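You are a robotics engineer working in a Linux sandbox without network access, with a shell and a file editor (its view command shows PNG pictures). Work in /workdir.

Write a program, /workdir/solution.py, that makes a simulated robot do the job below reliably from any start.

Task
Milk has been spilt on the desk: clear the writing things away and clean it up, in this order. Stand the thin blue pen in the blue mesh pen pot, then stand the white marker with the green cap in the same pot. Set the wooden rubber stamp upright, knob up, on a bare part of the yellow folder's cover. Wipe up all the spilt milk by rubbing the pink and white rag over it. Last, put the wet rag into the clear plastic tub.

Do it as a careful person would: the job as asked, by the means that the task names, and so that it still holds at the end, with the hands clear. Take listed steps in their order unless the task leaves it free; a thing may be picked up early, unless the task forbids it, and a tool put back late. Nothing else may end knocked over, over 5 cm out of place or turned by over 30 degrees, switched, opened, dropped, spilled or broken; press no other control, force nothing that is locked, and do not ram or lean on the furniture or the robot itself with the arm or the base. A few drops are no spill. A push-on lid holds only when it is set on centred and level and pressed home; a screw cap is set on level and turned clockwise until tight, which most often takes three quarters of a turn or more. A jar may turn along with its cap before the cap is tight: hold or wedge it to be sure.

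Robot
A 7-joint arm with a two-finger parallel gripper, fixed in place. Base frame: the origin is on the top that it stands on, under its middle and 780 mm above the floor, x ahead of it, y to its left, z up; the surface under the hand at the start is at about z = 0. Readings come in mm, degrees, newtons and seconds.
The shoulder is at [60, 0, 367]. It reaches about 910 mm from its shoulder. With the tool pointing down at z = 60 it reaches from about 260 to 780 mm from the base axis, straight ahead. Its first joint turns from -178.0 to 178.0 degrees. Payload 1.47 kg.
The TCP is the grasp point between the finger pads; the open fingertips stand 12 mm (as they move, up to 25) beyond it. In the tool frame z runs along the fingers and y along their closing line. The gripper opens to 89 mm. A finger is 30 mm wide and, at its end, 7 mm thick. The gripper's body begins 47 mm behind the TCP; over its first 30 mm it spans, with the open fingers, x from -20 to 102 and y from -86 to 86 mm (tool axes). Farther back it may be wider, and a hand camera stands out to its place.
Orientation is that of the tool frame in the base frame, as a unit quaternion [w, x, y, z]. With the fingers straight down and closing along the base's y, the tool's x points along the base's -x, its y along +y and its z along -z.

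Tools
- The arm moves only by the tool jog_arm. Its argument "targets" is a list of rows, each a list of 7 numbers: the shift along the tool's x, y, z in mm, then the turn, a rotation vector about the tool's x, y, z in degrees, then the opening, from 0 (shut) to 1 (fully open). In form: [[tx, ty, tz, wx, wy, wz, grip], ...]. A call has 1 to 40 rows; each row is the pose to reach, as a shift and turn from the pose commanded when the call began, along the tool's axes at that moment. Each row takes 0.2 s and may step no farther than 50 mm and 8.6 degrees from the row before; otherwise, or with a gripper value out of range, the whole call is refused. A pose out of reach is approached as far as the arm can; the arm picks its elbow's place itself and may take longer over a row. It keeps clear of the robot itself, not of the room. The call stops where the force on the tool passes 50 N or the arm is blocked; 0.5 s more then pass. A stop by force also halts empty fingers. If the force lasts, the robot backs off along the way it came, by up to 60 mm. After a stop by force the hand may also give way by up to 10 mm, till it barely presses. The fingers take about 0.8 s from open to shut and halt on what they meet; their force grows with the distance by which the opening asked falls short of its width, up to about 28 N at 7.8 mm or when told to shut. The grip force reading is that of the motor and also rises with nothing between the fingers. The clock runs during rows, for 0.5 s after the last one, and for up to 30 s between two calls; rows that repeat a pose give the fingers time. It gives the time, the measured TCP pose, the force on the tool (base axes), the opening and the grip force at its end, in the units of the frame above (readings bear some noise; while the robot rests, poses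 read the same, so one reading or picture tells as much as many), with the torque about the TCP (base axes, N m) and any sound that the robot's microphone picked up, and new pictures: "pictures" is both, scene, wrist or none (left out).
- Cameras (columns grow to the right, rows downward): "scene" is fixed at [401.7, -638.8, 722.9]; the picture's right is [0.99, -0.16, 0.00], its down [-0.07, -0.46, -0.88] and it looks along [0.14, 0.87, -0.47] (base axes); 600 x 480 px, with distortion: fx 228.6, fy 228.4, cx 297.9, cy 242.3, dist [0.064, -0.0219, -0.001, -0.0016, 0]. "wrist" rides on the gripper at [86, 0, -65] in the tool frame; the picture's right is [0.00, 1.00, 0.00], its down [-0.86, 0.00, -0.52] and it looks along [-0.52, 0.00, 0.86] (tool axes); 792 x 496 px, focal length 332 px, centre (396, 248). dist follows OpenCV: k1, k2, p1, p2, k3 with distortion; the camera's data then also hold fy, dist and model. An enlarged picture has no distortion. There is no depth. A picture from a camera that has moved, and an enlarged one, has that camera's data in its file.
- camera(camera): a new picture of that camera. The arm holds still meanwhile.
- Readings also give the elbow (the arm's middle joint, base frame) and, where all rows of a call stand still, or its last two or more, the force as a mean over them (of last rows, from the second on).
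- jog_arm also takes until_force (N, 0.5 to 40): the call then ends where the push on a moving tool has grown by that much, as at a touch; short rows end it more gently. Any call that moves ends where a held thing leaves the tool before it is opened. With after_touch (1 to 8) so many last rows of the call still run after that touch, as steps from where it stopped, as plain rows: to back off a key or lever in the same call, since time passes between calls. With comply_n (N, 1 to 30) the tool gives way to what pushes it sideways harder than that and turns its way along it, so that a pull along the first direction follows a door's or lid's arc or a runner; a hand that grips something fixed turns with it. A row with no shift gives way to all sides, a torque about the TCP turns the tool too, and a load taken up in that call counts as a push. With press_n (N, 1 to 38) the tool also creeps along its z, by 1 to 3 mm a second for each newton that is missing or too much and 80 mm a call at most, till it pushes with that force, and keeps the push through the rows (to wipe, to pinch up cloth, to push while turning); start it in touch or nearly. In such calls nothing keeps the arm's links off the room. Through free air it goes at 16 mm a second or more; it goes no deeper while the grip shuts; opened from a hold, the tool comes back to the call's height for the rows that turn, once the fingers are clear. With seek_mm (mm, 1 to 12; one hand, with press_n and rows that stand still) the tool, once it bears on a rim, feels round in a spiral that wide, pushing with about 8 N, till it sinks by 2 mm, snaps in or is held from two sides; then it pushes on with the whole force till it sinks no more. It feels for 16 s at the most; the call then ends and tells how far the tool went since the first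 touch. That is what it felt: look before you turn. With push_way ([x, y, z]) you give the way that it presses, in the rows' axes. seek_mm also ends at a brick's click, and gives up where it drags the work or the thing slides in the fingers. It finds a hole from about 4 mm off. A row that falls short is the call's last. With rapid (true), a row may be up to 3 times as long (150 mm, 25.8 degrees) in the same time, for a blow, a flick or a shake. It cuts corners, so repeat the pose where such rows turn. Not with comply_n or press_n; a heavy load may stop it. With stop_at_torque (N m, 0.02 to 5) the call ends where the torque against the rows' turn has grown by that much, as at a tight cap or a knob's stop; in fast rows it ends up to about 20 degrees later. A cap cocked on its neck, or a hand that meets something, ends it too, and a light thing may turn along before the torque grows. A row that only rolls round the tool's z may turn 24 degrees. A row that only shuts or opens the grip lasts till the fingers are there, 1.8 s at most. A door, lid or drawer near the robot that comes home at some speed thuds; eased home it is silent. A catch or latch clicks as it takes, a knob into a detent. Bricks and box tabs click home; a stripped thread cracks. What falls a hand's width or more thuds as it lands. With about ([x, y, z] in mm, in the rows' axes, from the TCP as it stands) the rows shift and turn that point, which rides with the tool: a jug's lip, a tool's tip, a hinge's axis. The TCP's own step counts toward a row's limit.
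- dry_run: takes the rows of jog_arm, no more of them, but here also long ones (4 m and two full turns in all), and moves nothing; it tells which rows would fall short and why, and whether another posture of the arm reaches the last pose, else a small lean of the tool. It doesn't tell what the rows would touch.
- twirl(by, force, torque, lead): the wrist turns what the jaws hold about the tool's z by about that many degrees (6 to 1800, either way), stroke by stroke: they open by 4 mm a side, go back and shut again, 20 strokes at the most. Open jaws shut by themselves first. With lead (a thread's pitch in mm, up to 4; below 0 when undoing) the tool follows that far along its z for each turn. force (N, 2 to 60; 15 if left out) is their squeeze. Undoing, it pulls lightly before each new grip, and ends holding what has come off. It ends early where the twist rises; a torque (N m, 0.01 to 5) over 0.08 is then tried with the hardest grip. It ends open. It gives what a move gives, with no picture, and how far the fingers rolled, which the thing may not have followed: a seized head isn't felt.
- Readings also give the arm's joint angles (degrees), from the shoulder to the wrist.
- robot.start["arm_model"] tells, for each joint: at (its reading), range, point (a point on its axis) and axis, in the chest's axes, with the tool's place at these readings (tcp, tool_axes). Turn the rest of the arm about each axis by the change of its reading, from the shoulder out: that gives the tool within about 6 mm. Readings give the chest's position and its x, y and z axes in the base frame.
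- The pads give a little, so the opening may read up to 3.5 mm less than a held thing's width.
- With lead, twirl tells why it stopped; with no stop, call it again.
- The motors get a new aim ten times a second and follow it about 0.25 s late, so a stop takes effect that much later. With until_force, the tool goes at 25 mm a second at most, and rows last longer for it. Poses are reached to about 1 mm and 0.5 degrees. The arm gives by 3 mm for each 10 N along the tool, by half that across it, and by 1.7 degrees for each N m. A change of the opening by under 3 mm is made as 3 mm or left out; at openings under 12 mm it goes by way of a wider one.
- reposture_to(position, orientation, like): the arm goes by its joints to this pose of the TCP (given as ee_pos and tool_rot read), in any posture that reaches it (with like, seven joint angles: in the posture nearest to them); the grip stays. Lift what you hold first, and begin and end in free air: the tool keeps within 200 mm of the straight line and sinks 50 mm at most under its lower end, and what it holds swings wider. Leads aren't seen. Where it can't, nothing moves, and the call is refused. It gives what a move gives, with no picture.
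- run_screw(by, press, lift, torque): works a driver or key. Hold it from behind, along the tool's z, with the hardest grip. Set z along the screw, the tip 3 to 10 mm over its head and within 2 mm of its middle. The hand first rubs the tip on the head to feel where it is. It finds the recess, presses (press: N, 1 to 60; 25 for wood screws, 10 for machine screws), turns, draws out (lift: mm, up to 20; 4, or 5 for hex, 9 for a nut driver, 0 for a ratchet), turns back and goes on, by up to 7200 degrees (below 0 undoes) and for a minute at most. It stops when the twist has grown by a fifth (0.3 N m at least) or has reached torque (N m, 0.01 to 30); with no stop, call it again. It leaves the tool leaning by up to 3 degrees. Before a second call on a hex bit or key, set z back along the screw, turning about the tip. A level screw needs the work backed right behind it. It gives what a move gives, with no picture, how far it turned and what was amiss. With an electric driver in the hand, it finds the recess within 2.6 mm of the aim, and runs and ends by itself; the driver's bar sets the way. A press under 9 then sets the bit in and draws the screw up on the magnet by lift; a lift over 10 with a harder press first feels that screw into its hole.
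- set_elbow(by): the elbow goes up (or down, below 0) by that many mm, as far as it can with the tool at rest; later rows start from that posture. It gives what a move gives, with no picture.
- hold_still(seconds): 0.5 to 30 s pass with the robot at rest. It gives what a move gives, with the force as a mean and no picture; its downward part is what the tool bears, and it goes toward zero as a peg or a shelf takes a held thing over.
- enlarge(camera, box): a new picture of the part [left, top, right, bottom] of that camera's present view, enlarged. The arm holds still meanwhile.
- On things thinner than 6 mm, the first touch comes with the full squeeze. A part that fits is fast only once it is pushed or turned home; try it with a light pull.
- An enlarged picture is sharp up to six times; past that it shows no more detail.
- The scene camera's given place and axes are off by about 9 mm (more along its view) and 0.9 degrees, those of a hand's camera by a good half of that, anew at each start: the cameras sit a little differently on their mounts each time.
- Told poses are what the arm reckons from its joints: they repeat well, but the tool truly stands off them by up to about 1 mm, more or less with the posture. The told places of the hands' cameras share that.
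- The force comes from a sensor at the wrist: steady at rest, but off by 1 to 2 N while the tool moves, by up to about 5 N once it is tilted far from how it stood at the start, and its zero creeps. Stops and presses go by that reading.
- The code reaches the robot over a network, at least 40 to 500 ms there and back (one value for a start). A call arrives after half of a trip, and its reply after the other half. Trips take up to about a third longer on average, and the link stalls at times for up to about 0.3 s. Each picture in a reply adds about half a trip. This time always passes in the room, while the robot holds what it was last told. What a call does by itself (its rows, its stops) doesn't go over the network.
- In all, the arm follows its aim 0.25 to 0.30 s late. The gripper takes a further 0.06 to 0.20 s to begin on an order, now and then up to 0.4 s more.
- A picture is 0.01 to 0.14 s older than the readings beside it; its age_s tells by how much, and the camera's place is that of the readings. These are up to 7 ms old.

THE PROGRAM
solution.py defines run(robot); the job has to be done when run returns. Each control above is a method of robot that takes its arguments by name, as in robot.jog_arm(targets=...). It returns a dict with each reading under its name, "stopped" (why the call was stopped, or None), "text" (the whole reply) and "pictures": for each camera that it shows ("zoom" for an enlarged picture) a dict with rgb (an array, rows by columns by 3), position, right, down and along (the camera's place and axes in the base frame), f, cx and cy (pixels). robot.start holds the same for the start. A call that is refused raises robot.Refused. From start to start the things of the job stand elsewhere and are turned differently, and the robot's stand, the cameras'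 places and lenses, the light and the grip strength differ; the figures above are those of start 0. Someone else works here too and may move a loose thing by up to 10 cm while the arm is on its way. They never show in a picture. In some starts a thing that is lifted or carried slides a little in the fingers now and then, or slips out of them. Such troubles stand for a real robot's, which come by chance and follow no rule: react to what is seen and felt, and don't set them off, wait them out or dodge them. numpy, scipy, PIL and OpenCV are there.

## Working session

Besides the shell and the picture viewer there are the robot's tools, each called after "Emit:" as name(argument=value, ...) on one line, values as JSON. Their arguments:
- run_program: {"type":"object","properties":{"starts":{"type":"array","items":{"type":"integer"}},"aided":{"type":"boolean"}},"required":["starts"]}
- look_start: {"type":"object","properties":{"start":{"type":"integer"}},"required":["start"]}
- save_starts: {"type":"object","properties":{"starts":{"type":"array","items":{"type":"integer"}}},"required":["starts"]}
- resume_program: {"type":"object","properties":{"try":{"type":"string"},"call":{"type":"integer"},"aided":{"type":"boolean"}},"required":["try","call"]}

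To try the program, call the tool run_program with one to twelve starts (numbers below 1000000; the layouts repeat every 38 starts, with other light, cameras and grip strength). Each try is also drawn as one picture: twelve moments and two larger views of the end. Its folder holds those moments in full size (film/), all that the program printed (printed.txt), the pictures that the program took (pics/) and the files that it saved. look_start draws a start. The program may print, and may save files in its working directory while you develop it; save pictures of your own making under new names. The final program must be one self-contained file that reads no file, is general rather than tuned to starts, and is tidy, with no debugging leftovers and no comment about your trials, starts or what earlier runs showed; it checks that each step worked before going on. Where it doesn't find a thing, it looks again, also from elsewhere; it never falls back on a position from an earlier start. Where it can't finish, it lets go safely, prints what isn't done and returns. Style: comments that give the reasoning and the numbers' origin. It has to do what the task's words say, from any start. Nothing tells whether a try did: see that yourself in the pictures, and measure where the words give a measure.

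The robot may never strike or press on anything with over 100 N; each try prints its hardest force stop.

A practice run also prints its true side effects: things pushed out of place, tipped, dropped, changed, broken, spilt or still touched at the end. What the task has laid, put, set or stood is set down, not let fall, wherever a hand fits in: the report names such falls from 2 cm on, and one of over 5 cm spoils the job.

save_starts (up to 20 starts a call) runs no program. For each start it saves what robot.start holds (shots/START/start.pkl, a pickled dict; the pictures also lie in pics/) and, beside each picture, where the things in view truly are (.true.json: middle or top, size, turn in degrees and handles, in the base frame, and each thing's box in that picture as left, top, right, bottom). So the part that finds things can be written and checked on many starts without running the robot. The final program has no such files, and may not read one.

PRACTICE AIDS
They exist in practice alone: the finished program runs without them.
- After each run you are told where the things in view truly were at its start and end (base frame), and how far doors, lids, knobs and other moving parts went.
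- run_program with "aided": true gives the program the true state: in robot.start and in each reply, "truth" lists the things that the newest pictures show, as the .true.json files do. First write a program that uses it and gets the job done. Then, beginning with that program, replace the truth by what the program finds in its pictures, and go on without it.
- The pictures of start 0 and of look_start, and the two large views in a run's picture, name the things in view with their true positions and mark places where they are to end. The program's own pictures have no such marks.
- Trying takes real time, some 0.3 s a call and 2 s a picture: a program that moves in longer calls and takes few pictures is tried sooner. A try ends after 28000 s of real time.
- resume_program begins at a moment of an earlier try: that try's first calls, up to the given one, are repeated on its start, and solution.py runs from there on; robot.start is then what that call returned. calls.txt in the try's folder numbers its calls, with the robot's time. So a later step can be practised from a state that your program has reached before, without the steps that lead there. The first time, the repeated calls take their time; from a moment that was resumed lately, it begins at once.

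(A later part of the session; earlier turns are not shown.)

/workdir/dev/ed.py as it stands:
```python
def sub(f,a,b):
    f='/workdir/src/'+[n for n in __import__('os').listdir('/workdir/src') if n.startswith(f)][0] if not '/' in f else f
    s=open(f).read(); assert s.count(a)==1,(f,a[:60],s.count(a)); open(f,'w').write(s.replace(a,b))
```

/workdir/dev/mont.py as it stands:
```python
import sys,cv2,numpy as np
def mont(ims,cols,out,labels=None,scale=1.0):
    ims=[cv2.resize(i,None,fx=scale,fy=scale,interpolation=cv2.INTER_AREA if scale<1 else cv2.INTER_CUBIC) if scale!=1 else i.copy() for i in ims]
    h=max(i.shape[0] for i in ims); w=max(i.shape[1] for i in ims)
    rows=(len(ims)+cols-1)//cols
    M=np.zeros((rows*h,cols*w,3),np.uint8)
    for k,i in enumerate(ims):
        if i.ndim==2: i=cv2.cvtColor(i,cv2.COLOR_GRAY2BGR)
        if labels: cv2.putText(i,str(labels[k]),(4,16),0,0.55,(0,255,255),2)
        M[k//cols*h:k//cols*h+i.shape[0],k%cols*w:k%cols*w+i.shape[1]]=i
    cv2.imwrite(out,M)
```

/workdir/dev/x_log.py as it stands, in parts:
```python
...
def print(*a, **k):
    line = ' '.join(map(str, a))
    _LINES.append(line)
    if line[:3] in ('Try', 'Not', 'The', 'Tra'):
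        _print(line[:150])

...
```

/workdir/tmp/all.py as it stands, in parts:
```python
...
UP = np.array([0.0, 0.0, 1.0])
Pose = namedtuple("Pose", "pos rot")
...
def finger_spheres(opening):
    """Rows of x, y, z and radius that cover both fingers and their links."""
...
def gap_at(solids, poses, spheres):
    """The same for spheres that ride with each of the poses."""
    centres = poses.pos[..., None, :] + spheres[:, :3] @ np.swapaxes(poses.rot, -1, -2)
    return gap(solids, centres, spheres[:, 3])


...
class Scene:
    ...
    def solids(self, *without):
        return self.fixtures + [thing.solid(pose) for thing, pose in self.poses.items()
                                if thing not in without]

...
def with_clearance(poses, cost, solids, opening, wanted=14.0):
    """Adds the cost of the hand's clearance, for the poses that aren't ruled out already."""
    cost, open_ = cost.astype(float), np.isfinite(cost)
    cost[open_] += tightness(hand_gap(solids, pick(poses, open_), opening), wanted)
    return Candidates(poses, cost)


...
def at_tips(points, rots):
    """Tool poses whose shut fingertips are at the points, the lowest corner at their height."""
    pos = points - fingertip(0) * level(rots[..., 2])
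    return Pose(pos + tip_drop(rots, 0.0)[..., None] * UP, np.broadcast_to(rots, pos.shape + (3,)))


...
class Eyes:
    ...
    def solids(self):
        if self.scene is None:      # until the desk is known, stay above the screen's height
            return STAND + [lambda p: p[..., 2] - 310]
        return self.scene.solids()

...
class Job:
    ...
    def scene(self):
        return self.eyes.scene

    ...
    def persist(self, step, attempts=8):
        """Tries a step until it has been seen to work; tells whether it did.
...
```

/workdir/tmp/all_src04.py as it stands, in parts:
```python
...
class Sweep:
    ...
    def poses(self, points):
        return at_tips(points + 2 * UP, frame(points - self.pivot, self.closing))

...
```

```bash
cd /workdir && sed -n 1,215p src/p4*; ls; ls tries | tail -30; cat dev/t_plan.py | head -80
```

```text
# ----------------------------------------------------------------------------------
# Finding things. A rigid thing is a set of coloured edges; its pose is the one at which
# the pictures show each colour inside its edge and not outside. Sizes are from pictures.
# ----------------------------------------------------------------------------------

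# A faint edge may have its own colour on both sides; there any step in the picture counts.
Edge = namedtuple("Edge", "colour weight inside outside faint", defaults=[False])
Fit = namedtuple("Fit", "pose score")


def edge(colour, weight, points, outward, depths, faint=False):
    """Pairs of probes astride an outline; mixed depths give both a wide and a sharp optimum."""
    depth = np.resize(np.array(depths, float), points.shape[-2])[:, None]
    return Edge(colour, weight, points - depth * outward, points + depth * outward, faint)


def circle(count):
    return heading(np.arange(count) * 360 / count)


def yaws(step, span=360):
    return turn(UP, np.arange(0.0, span, step))


def oblong(half_x, half_y, count):
    """Points along the straight parts of a rectangle's four sides, and their outward normals."""
    normals = np.repeat(circle(4), count, 0)
    along = np.cross(UP, normals) * np.tile(np.linspace(-0.75, 0.75, count), 4)[:, None]
    return (normals + along) * [half_x, half_y, 0], normals


class Stick:
    """A pen or marker. Its z runs from the end that should stand uppermost to the other one."""
    sure = 0.55                          # the least score that is taken for a sighting
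    slants, best_slant = np.arange(40, 101, 10), 58      # between the fingers and its lower end
    rise = 118.0                         # it comes down from 20 mm over the pot's rim

    def __init__(self, name, half, radius, bands, holds, pot_allowance):
        self.name, self.half, self.radius = name, half, radius
        self.pot_allowance = pot_allowance      # makes up for the contrast that is lost in the pot
        self.bands = bands      # colour, from, to, weight
        self.holds = holds      # place along z, and its cost: near an end, for the pot is deep
        self.colour, begin, end, _ = bands[0]
        self.coloured = np.linspace(begin + 20, end - 20, 3)
        self.spheres = np.array([(0, 0, z, radius)
                                 for z in np.linspace(radius - half, half - radius, 15)])

    def ends(self, pose):
        """Both ends, the lower one first."""
        reach = self.half * pose.rot[:, 2] * math.copysign(1, pose.rot[2, 2])
        return pose.pos - reach, pose.pos + reach

    def solid(self, pose):
        return rod(*self.ends(pose), self.radius + 1)

    def edges(self, eye):
        front = unit(level(eye))[:, None]
        side = np.cross(UP, front)
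        for colour, begin, end, weight in self.bands:
            count = max(2, round((end - begin) / 8))
            middle = np.linspace(begin + 3, end - 3, count).repeat(2)[:, None] * UP
            outward = side * np.resize([1, -1], 2 * count)[:, None]
            yield edge(colour, 0.75 * weight, middle + self.radius * outward, outward,
                       [2, 2, 3.5, 3.5])
            ends = np.tile([begin, end], 3)[:, None] * UP + 0.8 * self.radius * front
            yield edge(colour, 0.25 * weight, ends, np.tile([-1, 1], 3)[:, None] * UP,
                       [1.5, 1.5, 3, 3, 6, 6])


class Pot:
    """The mesh is nearly clear; its solid floor and its rim show."""
    name, sure = "pot", 0.42
    radius, height, floor = 40.0, 98.0, 2.0

    def solid(self, pose):
        return wall(lambda p: length(level(p - pose.pos)) - self.radius + 1, self.height)

    def edges(self, eye):
        outward = circle(24)
        yield edge("blue", 0.4, self.radius * outward + self.floor * UP, outward, [3, 6, 12])
        rim = (self.radius - 1) * outward + (self.height - 3) * UP
        across = unit(np.cross(np.cross(UP, outward), eye[:, None] - rim))
        yield Edge("blue", 0.6, rim, rim + np.resize([5, 7, -6], 24)[:, None] * across)


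class Tub:
    """Its long side is its x. The floor shows best; the rim where no wall lies behind it."""
    name, sure = "tub", 0.3
    half, height = np.array([80.0, 55.0]), 60.0

    def beyond_rim(self, pose, points):
        return outside(np.abs((points - pose.pos) @ pose.rot[:, :2]) - self.half)

    def solid(self, pose):
        return wall(lambda p: self.beyond_rim(pose, p) + 2, self.height)

    def edges(self, eye):
        floor, outward = oblong(*(self.half - 6), 8)
        yield edge("lilac", 0.6, floor, outward, [3, 6, 12, 20])
        rim = oblong(*self.half, 8)[0] + self.height * UP
        facing = dot(eye[:, None] - rim, outward - 0.1 * UP) > 0
        yield edge("lilac", 0.4, np.where(facing, floor, rim), outward, [2, 4, 8])


class Folder:
    """The yellow cover, on a sloping stack. Its x is its long side; x and y lead off the robot."""
    name, half = "folder", np.array([175.0, 124.5])

    def solid(self, pose):
        # The blue folders under it stand out by up to 50 mm toward the robot.
        return block(pose.pos + pose.rot @ [3, -25, -28], pose.rot, np.array([182, 150, 30]))


class Stamp:
    """Its origin is the middle of its sole, its x the sole's long side. It is held by its knob."""
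    name, sure = "stamp", 0.5
    half, knob, radius = np.array([31.0, 16.0, 10.5]), 62.0, 15.5
    holds, slants, best_slant, rise = [(knob, 0)], np.arange(0, 71, 10), 30, 40.0
    spheres = np.array([(0, 0, knob, radius)]
                       + [(x, y, 10, 10) for x in (-22, 0, 22) for y in (-7, 7)])

    def solid(self, pose):
        body = block(pose.pos + self.half[2] * pose.rot[:, 2], pose.rot, self.half)
        handle = rod(pose.pos, pose.pos + self.knob * pose.rot[:, 2], self.radius + 1)
        return lambda p: np.minimum(body(p), handle(p))

    def edges(self, eye):
        """On the cloth's orange it shows by a fine outline alone, round a knob without pattern."""
        towards, knob = unit(eye - self.knob * UP), self.knob * UP
        outward = circle(20) @ frame(towards, np.cross(towards, UP + 1e-3)).mT
        yield edge("wood", 0.45, knob + self.radius * outward, outward, [1.3], faint=True)
        yield edge("wood", -0.25, knob + 0.6 * self.radius * outward, outward, [1.3], faint=True)
        yield edge("raised wood", 0.1, knob + self.radius * outward, outward, [3, 7])
        # The block's outline is made of two of the four rounded edges along each axis.
        axes, signs, shares = combinations(range(3), [1, -1], [-0.7, 0, 0.7])
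        along = np.eye(3)[axes]
        outward = signs[:, None] * unit(np.cross(along, eye[:, None]))
        rim = (np.sign(outward) + shares[:, None] * along + UP) * (self.half - 1.6)
        yield edge("wood", 0.25, rim, outward, [1.3], faint=True)
        core = np.vstack([knob + 10 * circle(8), np.outer([25, 35, 45, 53, 61, 70], UP),
                          np.stack(combinations([-24, -10, 10, 24], [-9, 9], 16), -1)])
        yield Edge("raised wood", 0.3, core, None)


class Rag:
    """A pinched fold holds the fingers 3.6 mm apart; the rest hangs 145 mm below their tips."""
    name, radius, rise = "rag", 1.0, 185.0
    spheres = np.array([(0, 0, -80, 45), (0, 0, -125, 45.0)])
    hull = np.vstack([radius * circle(8) + z * UP
                      for radius, z in ((22, 8), (60, -70), (60, -155))])


PEN = Stick("pen", 71, 4.8, [("blue", -62, 20, 0.65), ("dark", 20, 53, 0.35)],
            [(-52, 0), (-45, 0.4), (-36, 1.5), (42, 2.5), (34, 3.5)], 0.13)
MARKER = Stick("marker", 68, 9, [("green", -68, -20, 0.55), ("white", -20, 61, 0.35),
                                 ("green", 61, 68, 0.1)],
               [(-52, 0), (-45, 0.4), (-37, 1.5), (52, 1), (45, 1.4), (37, 2.5)], 0.27)
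POT, TUB, FOLDER, STAMP, RAG = Pot(), Tub(), Folder(), Stamp(), Rag()
RIGID = (POT, TUB, PEN, MARKER, STAMP)      # the pot first: the sticks are also sought in it


def contrast(view, part, inside, outside):
    """How clearly the view shows an edge at each pair of probes, and whether it shows them."""
    colour, seen = lookup(view.colour(part.colour), inside), lookup(view.clear, inside)
    if outside is None:
        return colour, seen
    seen = seen * lookup(view.clear, outside)
    if part.faint:
        step = ramp(length(lookup(view.logs, inside) - lookup(view.logs, outside)), 0.04, 0.2)
        return step * (0.3 + 0.7 * colour), seen
    return colour - lookup(view.colour(part.colour), outside), seen


def probe(thing, poses, views):
    """For each edge: its weight, each probe's contrast summed over views, and how many see it."""
    for parts in zip(*(thing.edges(apply(poses.rot.mT, view.place - poses.pos)) for view in views)):
        total, sight = 0, 0
        for view, part in zip(views, parts):
            values, seen = contrast(view, part, *(
                None if probes is None else view.pixel(poses.pos[:, None] + probes @ poses.rot.mT)
                for probes in (part.inside, part.outside)))
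            total, sight = total + values * seen, sight + seen
        yield parts[0].weight, total, sight


def score(thing, poses, views):
    """For each pose, the mean contrast across the thing's edges: 1 at best, about 0 by chance."""
    # What few of the views show, or only in part, doesn't count in full.
    enough = np.interp(len(views), [1, 2, 7], [0.6, 0.8, 2.5])
    return sum(weight * total.mean(1) / np.maximum(sight.mean(1), enough)
               for weight, total, sight in probe(thing, poses, views))


def share_in_view(thing, poses, view):
    return np.mean([sight.mean(1) for _, _, sight in probe(thing, poses, [view])], 0)


def change_since(thing, poses, view, earlier):
    """The share of a thing's contrast that has changed since earlier views from the same place.

    Only probes count that are in sight both times; 0.15 is added to the whole, for the noise.
    """
    change, whole = 0, 0.15
    for (weight, now, seen), (_, then, sight) in zip(probe(thing, poses, [view]),
                                                     probe(thing, poses, earlier)):
        then = then / np.maximum(sight, 1)
        change = change + weight * (then * seen - now * np.minimum(sight, 1)).mean(1)
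        whole = whole + weight * then.mean(1)
    return np.abs(change) / np.maximum(whole, 0.15)


def freedoms(shifts, turns):
    """The ways in which a fit may move a thing: rows of a shift and a turn, each a first step."""
__pycache__
bak
dev
pics
runs
shots
solution.py
src
start0
tmp
# plan grips and put-downs on all 38 layouts from the truth
import sys; sys.path.insert(0,'dev')
from lib import *
import json
def layout(i):
    T={}
    for f in glob.glob(f'shots/{i}/**/*.true.json',recursive=True):
        d=json.load(open(f))
        for t in (d if isinstance(d,list) else d.get('things',d)): T[t['name']]=t
    return T
def scene_of(T):
    f=T['yellow folder']; F=Pose(np.array(f['centre'])+[1,3,2.],turn(UP,f['yaw'])@turn([1,0,0],6.)); S=Scene(F)
    lie=lambda t,o:Pose(np.array(t['centre'],float),turn(UP,t['yaw']+o)@turn([0,1,0],90.))
    up=lambda t,o:Pose(level(t['centre']),turn(UP,t['yaw']+o))
    S.poses.update({PEN:lie(T['pen'],0),MARKER:lie(T['marker pen'],180),POT:up(T['pen pot'],0),TUB:up(T['clear tub'],90),STAMP:up(T['rubber stamp'],0)})
    loc=(S.chart.points-S.room.pos)@S.room.rot
    S.bare=S.chart.depth((np.abs(loc[...,:2]-[103,0])<[72,122]).all(-1)).astype(np.float32)
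    D=turn(UP,f['yaw']-6); S.milk=length(S.chart.points-level(f['centre'])-D@[217,-325,0])<62
    S.rag=(np.abs((S.chart.points-level(f['centre'])-D@[264,-151,0])@D)[...,:2]<72).all(-1)
    S.top=S.in_range&(((S.chart.points-level(f['centre']))@D)[...,1]>-483)&(((S.chart.points-level(f['centre']))@D)[...,0]<345)
    return S
class FakeRobot:
    camera=lambda camera:{'pictures':{'scene':None}}
    start={'joint angles':[0,-10,0,90,0,60,0],'gripper_width':88.8}
if __name__=='__main__':
  for i in map(int,sys.argv[1:]) if len(sys.argv)>1 else range(38):
    T=layout(i)
    try: S=scene_of(T)
    except KeyError as e: print(i,'missing',e); continue
    J=Job(FakeRobot); J.eyes.scene=S; J.eyes.fixed=pickle.load(open(f'shots/{i}/start.pkl','rb'))['pictures']['scene']; line=f'{i:2d} '; t0=time.time()
    for th,dest in ((PEN,into_pot),(MARKER,into_pot),(STAMP,onto_cover)):
        try: p,o=J.choose_grip(th,dest)
        except Trouble as e: line+=f'{th.name} FAIL | '; continue
        grip=compose(invert(p.pose),S.poses.pop(th)); O=plans(S,dest(S,th,grip,2*th.radius+20),th.rise,p.joints,90); e=J.eyes.in_plain_view(O,th.rise); blk=f'b{J.eyes.blocking(O[0],th.rise):.1f}>{J.eyes.blocking(e,th.rise):.1f}'
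        S.poses[th]=compose(e.pose,grip); R=p.pose.rot
        line+=f"{th.name[:3]} c{p.cost:.1f}+{e.cost:.1f}{'U' if R[2,0]>0 else 'D'} dq{np.abs(e.joints-p.joints).max():.0f} {blk}| "
    if os.environ.get('SHORT'): print(line,flush=True); pickle.dump({t.name:p for t,p in S.poses.items()},open(f'tmp/poses{i}.pkl','wb')); continue
    r=plans(S,pinches(S,70),HOVER,J.arm.joints); t=plans(S,into_tub(S,RAG,None,40),190,J.arm.joints)
    line+=f"rag c{r[0].cost:.1f} t{angle_between(r[0].pose.rot[:,2],-UP):.0f} " if r else 'rag FAIL '
    line+=f"tub c{t[0].cost:.1f} " if t else 'tub FAIL '
    print(line,f'{time.time()-t0:.0f}s',flush=True)ls: cannot access 'tries': No such file or directory
```

```bash
cd /workdir && ls runs | tail -30; cat runs/030_start5014/printed.txt; sed -n 85,135p runs/030_start5014/calls.txt | cut -c1-200; cat dev/x_log.py; cat dev/endcheck.py
```

```text
026_start1012
027_start1012
027_start228
027_start241
027_start250
027_start253
028_start5000
028_start5001
028_start5002
028_start5003
028_start5004
028_start5005
028_start5006
028_start5007
028_start5008
028_start5009
028_start5010
028_start5011
029_start5002
029_start5004
030_start5012
030_start5013
030_start5014
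030_start5015
030_start5016
030_start5017
030_start5018
030_start5019
030_start5020
030_start5021
Trying again: the arm was stopped: stopped in row 16: the held thing left the tool; the commanded pose is now the measured one
Trying again: the tub is no longer where it was
Trying again: the marker doesn't touch down where it should
Trying again: the marker isn't in the fingers
Trying again: there is no way to carry the marker
Trying again: the arm was stopped: the held thing left the tool; the commanded pose is now the measured one
Trying again: the arm was stopped: stopped in row 4: the held thing left the tool; the commanded pose is now the measured one
Trying again: the tub is nowhere to be seen
Trying again: the tub is nowhere to be seen
Trying again: the tub is nowhere to be seen
Trying again: the tub is nowhere to be seen
Trying again: the tub is nowhere to be seen
Trying again: the tub is nowhere to be seen
Trying again: the tub is nowhere to be seen
Trying again: the tub is nowhere to be seen
Trying again: the tub is nowhere to be seen
Trying again: the tub is nowhere to be seen
Trying again: there is no way to carry the rag
Not done: put the rag into the tub
85 139.0 s enlarge
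86 140.6 s hold_still
87 143.4 s jog_arm
88 145.4 s jog_arm
89 146.5 s hold_still
90 147.8 s jog_arm
91 147.9 s dry_run
92 150.1 s jog_arm
93 150.2 s camera
94 150.4 s enlarge
95 152.2 s dry_run
96 156.0 s jog_arm
97 157.3 s jog_arm
98 158.9 s jog_arm
99 160.9 s reposture_to
100 161.0 s camera
101 162.6 s reposture_to
102 162.8 s camera
103 162.9 s enlarge
104 166.7 s reposture_to
105 166.8 s camera
106 170.7 s reposture_to
107 170.8 s camera
108 170.9 s enlarge
109 172.9 s reposture_to
110 173.0 s camera
111 174.9 s reposture_to
112 175.0 s camera
113 175.2 s enlarge
114 184.5 s jog_arm
115 187.4 s reposture_to
116 187.5 s dry_run
117 187.6 s camera
118 187.8 s enlarge
119 193.3 s jog_arm
120 193.4 s camera
121 193.6 s enlarge
122 195.1 s hold_still
123 197.9 s jog_arm
124 199.5 s jog_arm
125 200.6 s hold_still
126 206.2 s jog_arm
127 206.3 s dry_run
128 207.8 s jog_arm
129 207.9 s camera
130 208.0 s enlarge
131 208.3 s dry_run
132 211.3 s jog_arm
133 214.7 s reposture_to
134 214.8 s camera
135 216.2 s reposture_to


# ---- development add-on: logs calls, compares estimates with the truth, saves replies ----
import pickle, time, traceback
_NAMES = {PEN: ('pen', 0), MARKER: ('marker pen', 0), POT: ('pen pot', 0), TUB: ('clear tub', 90), STAMP: ('rubber stamp', 0)}
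_TRUTH, _LOG, _LINES, _print = {}, [], [], print
def print(*a, **k):
    line = ' '.join(map(str, a))
    _LINES.append(line)
    if line[:3] in ('Try', 'Not', 'The', 'Tra'):
        _print(line[:150])

np.set_printoptions(precision=1, suppress=True, linewidth=200)


class _Spy:
    def __init__(self, robot):
        self._r, self.start, self.Refused, self.n = robot, robot.start, robot.Refused, 0
        self._keep('start', {}, robot.start)

    def _keep(self, name, kw, r):
        d = dict(r)
        d['pictures'] = {k: dict(p, rgb=cv2.imencode('.png', np.asarray(p['rgb'], np.uint8))[1]) for k, p in (r.get('pictures') or {}).items() }
        _LOG.append((name, kw, d))
        for t in r.get('truth') or []:
            old = _TRUTH.get(t['name'])
            if old is not None and length(np.array(old['centre']) - t['centre']) > 4 and t['name'] in ('pen', 'pen pot', 'marker pen', 'clear tub', 'rubber stamp', 'yellow folder'):
                print(f"      TRUTH {t['name']} {old['centre']} -> {t['centre']}")
            _TRUTH[t['name']] = t

    def __getattr__(self, name):
        def call(**kw):
            try:
                r = getattr(self._r, name)(**kw)
            except self.Refused as e:
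                print(f'   ? {name} REFUSED {e}')
                _LOG.append((name, kw, str(e)))
                raise
            self.n += 1
            self._keep(name, kw, r)
            extra = {k: v for k, v in kw.items() if k not in ('targets', 'position', 'orientation', 'like', 'camera')}
            if 'ee_pos' in r and name not in ('camera', 'dry_run'):
                print(f"  {self.n:3d} t{r.get('t', 0):.0f} {name[:7]} {len(kw.get('targets', [])) or ''} {extra or ''} {np.array(r['ee_pos'])} F{np.array(r['ft_force'])} w{r['gripper_width']} {(r['stopped'] or '')[:90]} {r.get('sound') or r.get('sounds') or ''}")
            else:
                print(f"  {self.n:3d} {name} {r.get('would fall short', '')}")
            return r
        return call


def _centre(thing, pose):
    return pose.pos + {POT: 49, TUB: 30, STAMP: 39}.get(thing, 0) * pose.rot[:, 2]

_best = Scene.best_fit
def _logged_best(self, thing, views):
    t0 = time.process_time()
    best = _best(self, thing, views)
    t = _TRUTH.get(_NAMES[thing][0])
    text = ''
    if best.pose is not None:
        centre = _centre(thing, best.pose)
        text = f"at {centre} z{np.round(best.pose.rot[:, 2], 2).tolist()}" + (f" err {centre - t['centre']}" if t else '')
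    print(f"      fit {thing.name} {len(views)}v {best.score:.2f} {text} {time.process_time() - t0:.1f}s")
    return best
Scene.best_fit = _logged_best

_moved = Scene.has_moved
def _logged_moved(self, thing, close, fixed):
    out = _moved(self, thing, close, fixed)
    if out:
        text = ''
        if thing is not FOLDER:
            pose = pick(self.poses[thing], None)
            text = f"{[(round(float(score(thing, pose, [v])[0]), 2), round(float(share_in_view(thing, pose, v)[0]), 2)) for v in close + fixed]} change {[round(float(change_since(thing, pose, v, self.earlier[thing])[0]), 2) for v in fixed if self.earlier.get(thing)]}"
            t = _TRUTH.get(_NAMES[thing][0])
            text += f" err {_centre(thing, self.poses[thing]) - t['centre']}" if t else ''
        print(f"      MOVED {thing.name} {text}")
    return out
Scene.has_moved = _logged_moved

_measure = Job.measure_grip
def _logged_measure(self, views):
    before = self.grip
    _measure(self, views)
    if self.held is RAG: return
    thing, tool = self.held, self.arm.pose
    t = _TRUTH.get(_NAMES[thing][0])
    views = [v.showing_load() for v in views]
    self.scene.prepare(thing, views)
    P = pick(compose(tool, self.grip), None)
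    each = [(score(thing, P, [v]), share_in_view(thing, P, v)) for v in views]
    print(f"      grip {thing.name} {_centre(thing, self.grip)} z{np.round(self.grip.rot[:, 2], 2).tolist()} {[(round(float(a[0]), 2), round(float(b[0]), 2)) for a, b in each]}" + (f" truth {(t['centre'] - tool.pos) @ tool.rot}" if t else '') + (f' REGRIP from {_centre(thing, before)}' if before is not self.grip else ''))
Job.measure_grip = _logged_measure

_seen = Scene.milk_seen
def _logged_seen(self, views):
    out = _seen(self, views)
    print('      milk seen', len(views), 'views', [(self.chart.points[p].mean(0)[:2].round().tolist(), int(self.chart.area(p))) for p in patches(out)])
    return out
Scene.milk_seen = _logged_seen

_strokes = Sweep.strokes
def _logged_strokes(self, area, angle):
    out = _strokes(self, area, angle)
    lean = self.poses(self.hub).rot[:, 2]
    print(f"      strokes {len(out)} hub {self.hub} tilt {angle_between(lean, -UP):.0f} az {bearing(lean):.0f} joints {self.joints.round()} drawn in {length(out[1:-1] - zigzag(area, angle)).max():.0f}")
    return out
Sweep.strokes = _logged_strokes

_right = Eyes.set_right
def _logged_right(self, camera, views, mount, cast, agreeing):
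    print('      calibration', camera, np.round(mount, 2).tolist(), np.round(cast.astype(float), 2).tolist(), agreeing)
    _right(self, camera, views, mount, cast, agreeing)
Eyes.set_right = _logged_right

for _class, _names in ((Eyes, ['survey']), (Job, ['take', 'put', 'choose_grip', 'recover', 'pinch_rag', 'rub', 'stow_rag', 'set_aside'])):
    for _name in _names:
        def _wrap(f, _name=_name):
            def g(self, *a, **k):
                print(f"== {_name} {' '.join(getattr(x, 'name', '') for x in a)}")
                out = f(self, *a, **k)
                if _name == 'survey':
                    area = lambda m: None if m is None else f'{self.scene.chart.points[m].mean(0)} {m.sum() * 6.25:.0f}'
                    print('      milk', area(self.scene.milk), 'rag', area(self.scene.rag))
                if _name == 'choose_grip':
                    print(f"      cost {out[0].cost:.1f} opening {out[1]} tilt {angle_between(out[0].pose.rot[:, 2], -UP):.0f} joints {np.round(out[0].joints)}")
                return out
            return g
        setattr(_class, _name, _wrap(getattr(_class, _name)))

_recover = Job.recover
def _traced_recover(self):
    import sys
    if not isinstance(sys.exc_info()[1], Trouble):
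        print(traceback.format_exc())
    _recover(self)
Job.recover = _traced_recover

_run = run
def run(robot):
    t0 = time.process_time()
    try:
        _run(_Spy(robot))
    except Exception:
        print(traceback.format_exc()); _print(traceback.format_exc()[-600:])
    finally:
        print('cpu', time.process_time() - t0)
        open('log.txt', 'w').write('\n'.join(_LINES) + '\n')
        pickle.dump(_LOG, open('log.pkl', 'wb'))
# for add-on-free runs: milk before/after (top views), and the stamp, pot and tub in the last survey
import sys; sys.path.insert(0,'dev')
from t_plan import *
def pic(f):
    d=json.load(open(f)); d['rgb']=cv2.imread(f[:-5]+'.png')[...,::-1].copy(); return View({k:(np.array(v) if isinstance(v,list) else v) for k,v in d.items()})
ims=[];names=[]
for run in sorted(sum([glob.glob('runs/'+a) for a in sys.argv[1:]],[])):
    n=int(run.split('start')[1]); T=layout(n%38); f=T['yellow folder']; D=turn(UP,f['yaw']-6); F=level(f['centre'])
    W=sorted(glob.glob(run+'/pics/*wrist.json')); first=[pic(x) for x in W[1:9]]; last=[pic(x) for x in W[-int(os.environ.get("LAST",6)):]]
    def top(V,c,half,z=0):
        ch=Chart(c,half,2*half/239); P=c*[1,1,0]+(ch.points-level(c))@D.T+z*UP
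        V=[v for v in V if v.sample(np.ones(v.rgb.shape[:2],np.float32),P).mean()>.97] or V
        v=min(V,key=lambda v:length(v.place-c)+3*length(level(v.place-c)))
        return v.sample(v.rgb,P)[::-1][:240,:240]
    milk=F+D@[200,-322,0]
    ims+=[top(first,milk,125),top(last,milk,125),top(last,F+D@[110,-40,0],110,22),top(last,np.array(T['clear tub']['centre'],float),125,30)]
    names+=[f'{n} before',f'{n} after',f'{n} stamp',f'{n} tub']
mont([np.ascontiguousarray(i[...,::-1]) for i in ims],8,'/workdir/tmp/b.png',names)
```

```bash
cd /workdir && python dev/endcheck.py '030_*'
```

```text
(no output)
```

View /workdir/tmp/b.png

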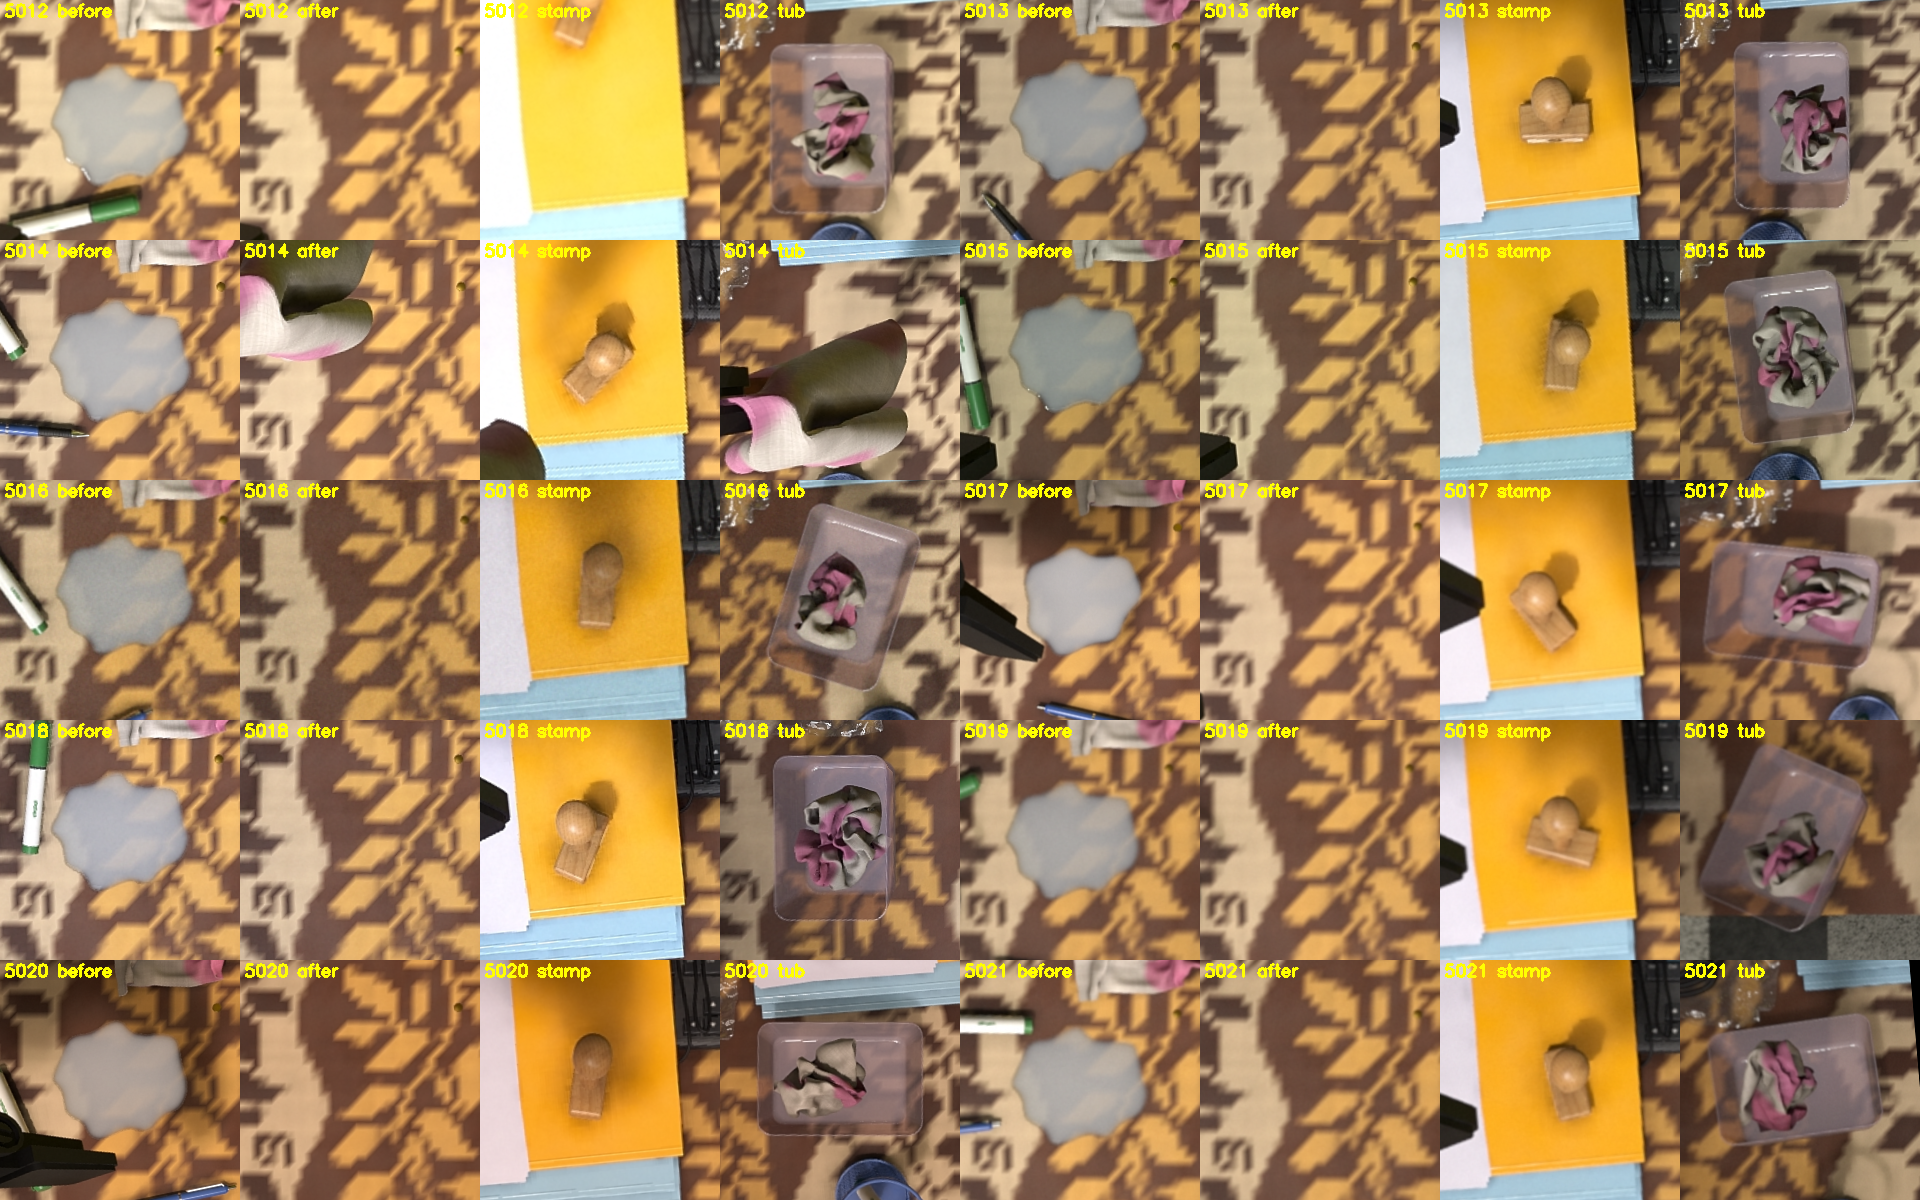

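```bash
cd /workdir && cp -r src bak/src09 && python - <<'E'
import sys; sys.path.insert(0,'/workdir/dev')
from ed import sub
sub('p6','''def leaning(azimuth, tilt):''','''def with_room_to_shut(poses, cost, solids, opening):
    """The same for a grip, where nothing else may come between the fingers either."""
    swept = np.vstack([finger_spheres(width) for width in np.arange(0.0, opening, 10)])
    cost = np.where(gap_at(solids, poses, swept) < 0, np.inf, cost)
    return with_clearance(poses, cost, solids, opening)


def leaning(azimuth, tilt):''')
sub('p6','''    return with_clearance(Pose(pos, rot), cost, scene.solids(thing, *beneath), opening)''','''    return with_room_to_shut(Pose(pos, rot), cost, scene.solids(thing, *beneath), opening)''')
sub('p6','''    return with_clearance(at_tips(spots[spot] + 2 * UP, rots[rot]), cost, scene.solids(), opening)''','''    poses = at_tips(spots[spot] + 2 * UP, rots[rot])
    return with_room_to_shut(poses, cost, scene.solids(), opening)''')
E
cat dev/build.sh; ls dev; cat dev/x_blind.py | head -40; cat dev/lib.py
```

```text
#!/bin/bash
# build solution.py from the parts, plus optional dev add-ons
cd /workdir && cat src/p*.py "$@" > solution.py && python3 -m py_compile solution.py && wc -l solution.py
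build.sh
camu.py
colours.py
crops.py
ed.py
endcheck.py
endpics.py
keys.py
kin0.py
lib.py
lv.py
maps.py
mont.py
prof.py
r240.py
r_same.py
replay.py
show.py
t_barred.py
t_dbg.py
t_find.py
t_glance.py
t_glance2.py
t_plan.py
t_ragarea.py
t_regrip.py
t_regrip2.py
t_rub.py
t_stamp.py
t_tub.py
t_wipe.py
tidy.py
x_base.py
x_blind.py
x_log.py
x_self.py
x_survey.py
x_try.py


# ---- development add-on: spoils the program's own estimate of the pen, to test the barred poses ----
_stand = Job.stand_marker
def _blind(self):
    scene = self.scene
    if scene.in_pot(PEN) and not scene.in_pot(MARKER) and not getattr(self, 'spoilt', False):
        self.spoilt = True
        pot, half = scene.poses[POT].pos, turn(UP, 180.0)
        scene.poses[PEN] = Pose(pot + half @ (scene.poses[PEN].pos - pot), half @ scene.poses[PEN].rot)
        print('SPOILT pen estimate')
    _stand(self)
Job.stand_marker = _blind
def _short(robot):
    job = Job(robot)
    print('The sticks:', job.persist(job.stand_pen), job.persist(job.stand_marker))
_run = _short
import glob,pickle,time,os,sys
sys.path.insert(0,'/workdir/dev')
from mont import mont
_src=''.join(open(f).read() for f in sorted(glob.glob('/workdir/src/p*.py')))
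open('/workdir/tmp/all.py','w').write(_src)
exec(compile(_src,'/workdir/tmp/all.py','exec'))
np.set_printoptions(precision=2,suppress=True,linewidth=170)
SURV=[73,41,40,46,50,56,58,66,45,61,72,59]
CAST={73:(0,-.06),41:(0,-.08),40:(.04,0),46:(.03,-.07),50:(.04,-.06),56:(-.07,-.13),58:(.02,-.04),66:(.02,-.11),45:(.08,.02),61:(.05,-.04),72:(0,-.03),59:(.04,-.04)}
def survey(n,cal=True):
    T,P=pickle.load(open(f'/workdir/runs/009_start{n}/survey.pkl','rb'))
    V=[]
    for p in P:
        if V and length(V[-1].told_place-p['position'])<3: continue
        R=np.stack([p[k] for k in ('right','down','along')],-1)@frame([-0.517,0.0,0.856],np.array([-0.856,0.0,-0.517])).T; V.append(View(p,finger_outlines(Pose(p['position']-R@CAMERA_PLACE,R),88.8)))
    if cal:
        f=f'/workdir/tmp/cal{n}.npy'
        if not os.path.exists(f): np.save(f,calibrate(V,heading(T['yellow folder']['yaw']-6.)*550)[0])
        cast=np.array(CAST[n])
        for v in V: v.correct(np.load(f),cast)
    return T,V
def runlog(prefix):
    run=sorted(glob.glob(f'/workdir/runs/{prefix}'))[-1]
    return [e for e in pickle.load(open(run+'/log.pkl','rb')) if not isinstance(e[2],str)]
def pic(L,n,cam=None):
    P=L[n][2]['pictures']; p=P[cam] if cam else next(iter(P.values()))
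    return dict(p,rgb=cv2.imdecode(p['rgb'],1))
def state(L,n):
    while 'ee_pos' not in L[n][2]: n-=1
    return L[n][2]
def pose_at(L,n):
    r=state(L,n); w,x,y,z=r['tool_rot']; return Pose(np.array(r['ee_pos'],float),Rotation.from_quat([x,y,z,w]).as_matrix())
def truth_at(L,n):
    T={}
    for e in L[:n+1]:
        for t in e[2].get('truth') or []: T[t['name']]=t
    return T
class _Arm(Arm):
    def __init__(s,r): s.reply=r
def rawview(L,n):
    a=_Arm(state(L,n)); hid=finger_outlines(a.pose,a.width)
    return View(pic(L,n),hid+(arm_outlines(a.pose,a.joints) if L[n][1]['camera']=='scene' else []))
def logcal(L,prefix):
    import re
    txt=open(sorted(glob.glob(f'/workdir/runs/{prefix}'))[-1]+'/log.txt').read(); E={}
    for cam,m,c in re.findall(r'calibration (\w+) (\[.*?\]) (\[.*?\])',txt): E[cam]=np.array(eval(m)),np.array(eval(c))
    def view(n):
        v=rawview(L,n); v.correct(*E[L[n][1]['camera']]); return v
    return view
```

```bash
cd /workdir && ls runs/030_start5014 runs/030_start5013; cat runs/030_start5013/printed.txt; grep -n "" runs/030_start5013/calls.txt | sed -n 95,260p | awk '{printf "%s %s %s | ", $1,$2,$4} END{print ""}' | sed 's/[0-9]*://g' | fold -w 220
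```

```text
runs/030_start5013:
calls.txt
film
film.png
pics
printed.txt
solution.py

runs/030_start5014:
calls.txt
film
film.png
pics
printed.txt
solution.py
Trying again: the arm was stopped: stopped in row 4: the held thing left the tool; the commanded pose is now the measured one
Trying again: there is no way to the stamp
Trying again: there is no way to the stamp
Trying again: there is no way to the stamp
Trying again: there is no way to the stamp
The job is done.
95 165.3 jog_arm | 96 167.0 jog_arm | 97 169.4 reposture_to | 98 169.7 camera | 99 171.3 reposture_to | 100 171.6 camera | 101 172.0 enlarge | 102 176.0 reposture_to | 103 176.2 camera | 104 180.3 reposture_to | 105 180.
5 camera | 106 180.9 enlarge | 107 183.0 reposture_to | 108 183.2 camera | 109 185.5 reposture_to | 110 185.7 camera | 111 186.1 enlarge | 112 197.9 jog_arm | 113 200.1 reposture_to | 114 200.4 dry_run | 115 200.6 camera
 | 116 201.0 enlarge | 117 206.6 jog_arm | 118 206.9 camera | 119 207.2 enlarge | 120 209.0 hold_still | 121 212.0 jog_arm | 122 214.2 jog_arm | 123 215.4 hold_still | 124 217.1 jog_arm | 125 217.3 dry_run | 126 218.8 jo
g_arm | 127 219.1 camera | 128 219.5 enlarge | 129 222.2 reposture_to | 130 222.8 dry_run | 131 229.5 jog_arm | 132 231.4 reposture_to | 133 231.6 dry_run | 134 231.9 camera | 135 232.2 enlarge | 136 234.6 jog_arm | 137 
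239.8 jog_arm | 138 241.6 hold_still | 139 243.2 jog_arm | 140 244.8 jog_arm | 141 246.4 jog_arm | 142 247.9 jog_arm | 143 249.5 jog_arm | 144 251.1 jog_arm | 145 252.7 jog_arm | 146 254.3 jog_arm | 147 255.9 jog_arm | 1
48 257.4 jog_arm | 149 259.1 jog_arm | 150 260.6 jog_arm | 151 262.2 jog_arm | 152 263.7 jog_arm | 153 265.3 jog_arm | 154 266.9 jog_arm | 155 268.5 jog_arm | 156 270.0 jog_arm | 157 271.6 jog_arm | 158 273.2 jog_arm | 1
59 274.7 jog_arm | 160 276.3 jog_arm | 161 277.9 jog_arm | 162 279.6 hold_still | 163 280.0 enlarge | 164 281.4 jog_arm | 165 283.5 jog_arm | 166 285.1 jog_arm | 167 286.3 reposture_to | 168 289.6 reposture_to | 169 290.
7 reposture_to | 170 290.9 camera | 171 292.6 reposture_to | 172 292.9 camera | 173 295.6 reposture_to | 174 295.9 camera | 175 298.9 jog_arm | 176 302.3 reposture_to | 177 302.6 dry_run | 178 303.1 dry_run | 179 303.5 d
ry_run | 180 304.9 jog_arm | 181 306.3 jog_arm | 182 308.2 reposture_to | 183 308.4 camera | 184 310.1 reposture_to | 185 310.3 camera | 186 310.6 enlarge | 187 314.6 reposture_to | 188 314.9 camera | 189 318.9 reposture
_to | 190 319.2 camera | 191 319.6 enlarge | 192 321.8 reposture_to | 193 322.0 camera | 194 324.1 reposture_to | 195 324.3 camera | 196 324.6 enlarge | 197 332.8 jog_arm | 198 334.4 reposture_to | 199 334.8 dry_run | 20
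0 335.2 dry_run | 201 335.5 dry_run | 202 336.9 jog_arm | 203 338.4 jog_arm | 204 340.4 reposture_to | 205 340.6 camera | 206 342.3 reposture_to | 207 342.5 camera | 208 342.9 enlarge | 209 346.9 reposture_to | 210 347.1
 camera | 211 351.2 reposture_to | 212 351.5 camera | 213 351.8 enlarge | 214 354.0 reposture_to | 215 354.2 camera | 216 356.4 reposture_to | 217 356.6 camera | 218 357.0 enlarge | 219 364.9 jog_arm | 220 367.2 repostur
e_to | 221 367.5 dry_run | 222 368.0 dry_run | 223 368.2 dry_run | 224 370.4 jog_arm | 225 371.7 jog_arm | 226 373.6 reposture_to | 227 373.9 camera | 228 375.6 reposture_to | 229 375.9 camera | 230 376.2 enlarge | 231 3
80.3 reposture_to | 232 380.5 camera | 233 384.6 reposture_to | 234 384.9 camera | 235 385.3 enlarge | 236 387.4 reposture_to | 237 387.6 camera | 238 389.8 reposture_to | 239 390.0 camera | 240 390.4 enlarge | 241 398.5
 jog_arm | 242 400.4 jog_arm | 243 401.9 reposture_to | 244 402.2 camera | 245 403.9 reposture_to | 246 404.1 camera | 247 404.5 enlarge | 248 408.4 reposture_to | 249 408.7 camera | 250 412.7 reposture_to | 251 413.0 ca
mera | 252 413.4 enlarge | 253 415.5 reposture_to | 254 415.8 camera | 255 417.9 reposture_to | 256 418.1 camera | 257 418.5 enlarge | 258 426.4 jog_arm | 259 428.1 reposture_to | 260 428.3 dry_run | 
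```

```bash
cd /workdir && cat > dev/x_short.py <<'E'


# ---- development add-on: only the first three steps; keeps the scene at each choice of a grip ----
_scenes = []
_choose = Job.choose_grip
def _kept_choose(self, thing, destination):
    s = self.scene
    _scenes.append(dict(thing=thing.name, poses={t.name: tuple(p) for t, p in s.poses.items()}, joints=self.arm.joints, top=s.top, milk=s.milk, bare=s.bare, rag=s.rag, room=tuple(s.room)))
    pickle.dump(_scenes, open('scenes.pkl', 'wb'))
    return _choose(self, thing, destination)
Job.choose_grip = _kept_choose
def _short(robot):
    job = Job(robot)
    print('The steps:', job.persist(job.stand_pen), job.persist(job.stand_marker, 4), job.persist(job.set_stamp))
_run = _short
E
dev/build.sh dev/x_log.py dev/x_short.py
```

```text
2516 solution.py
```

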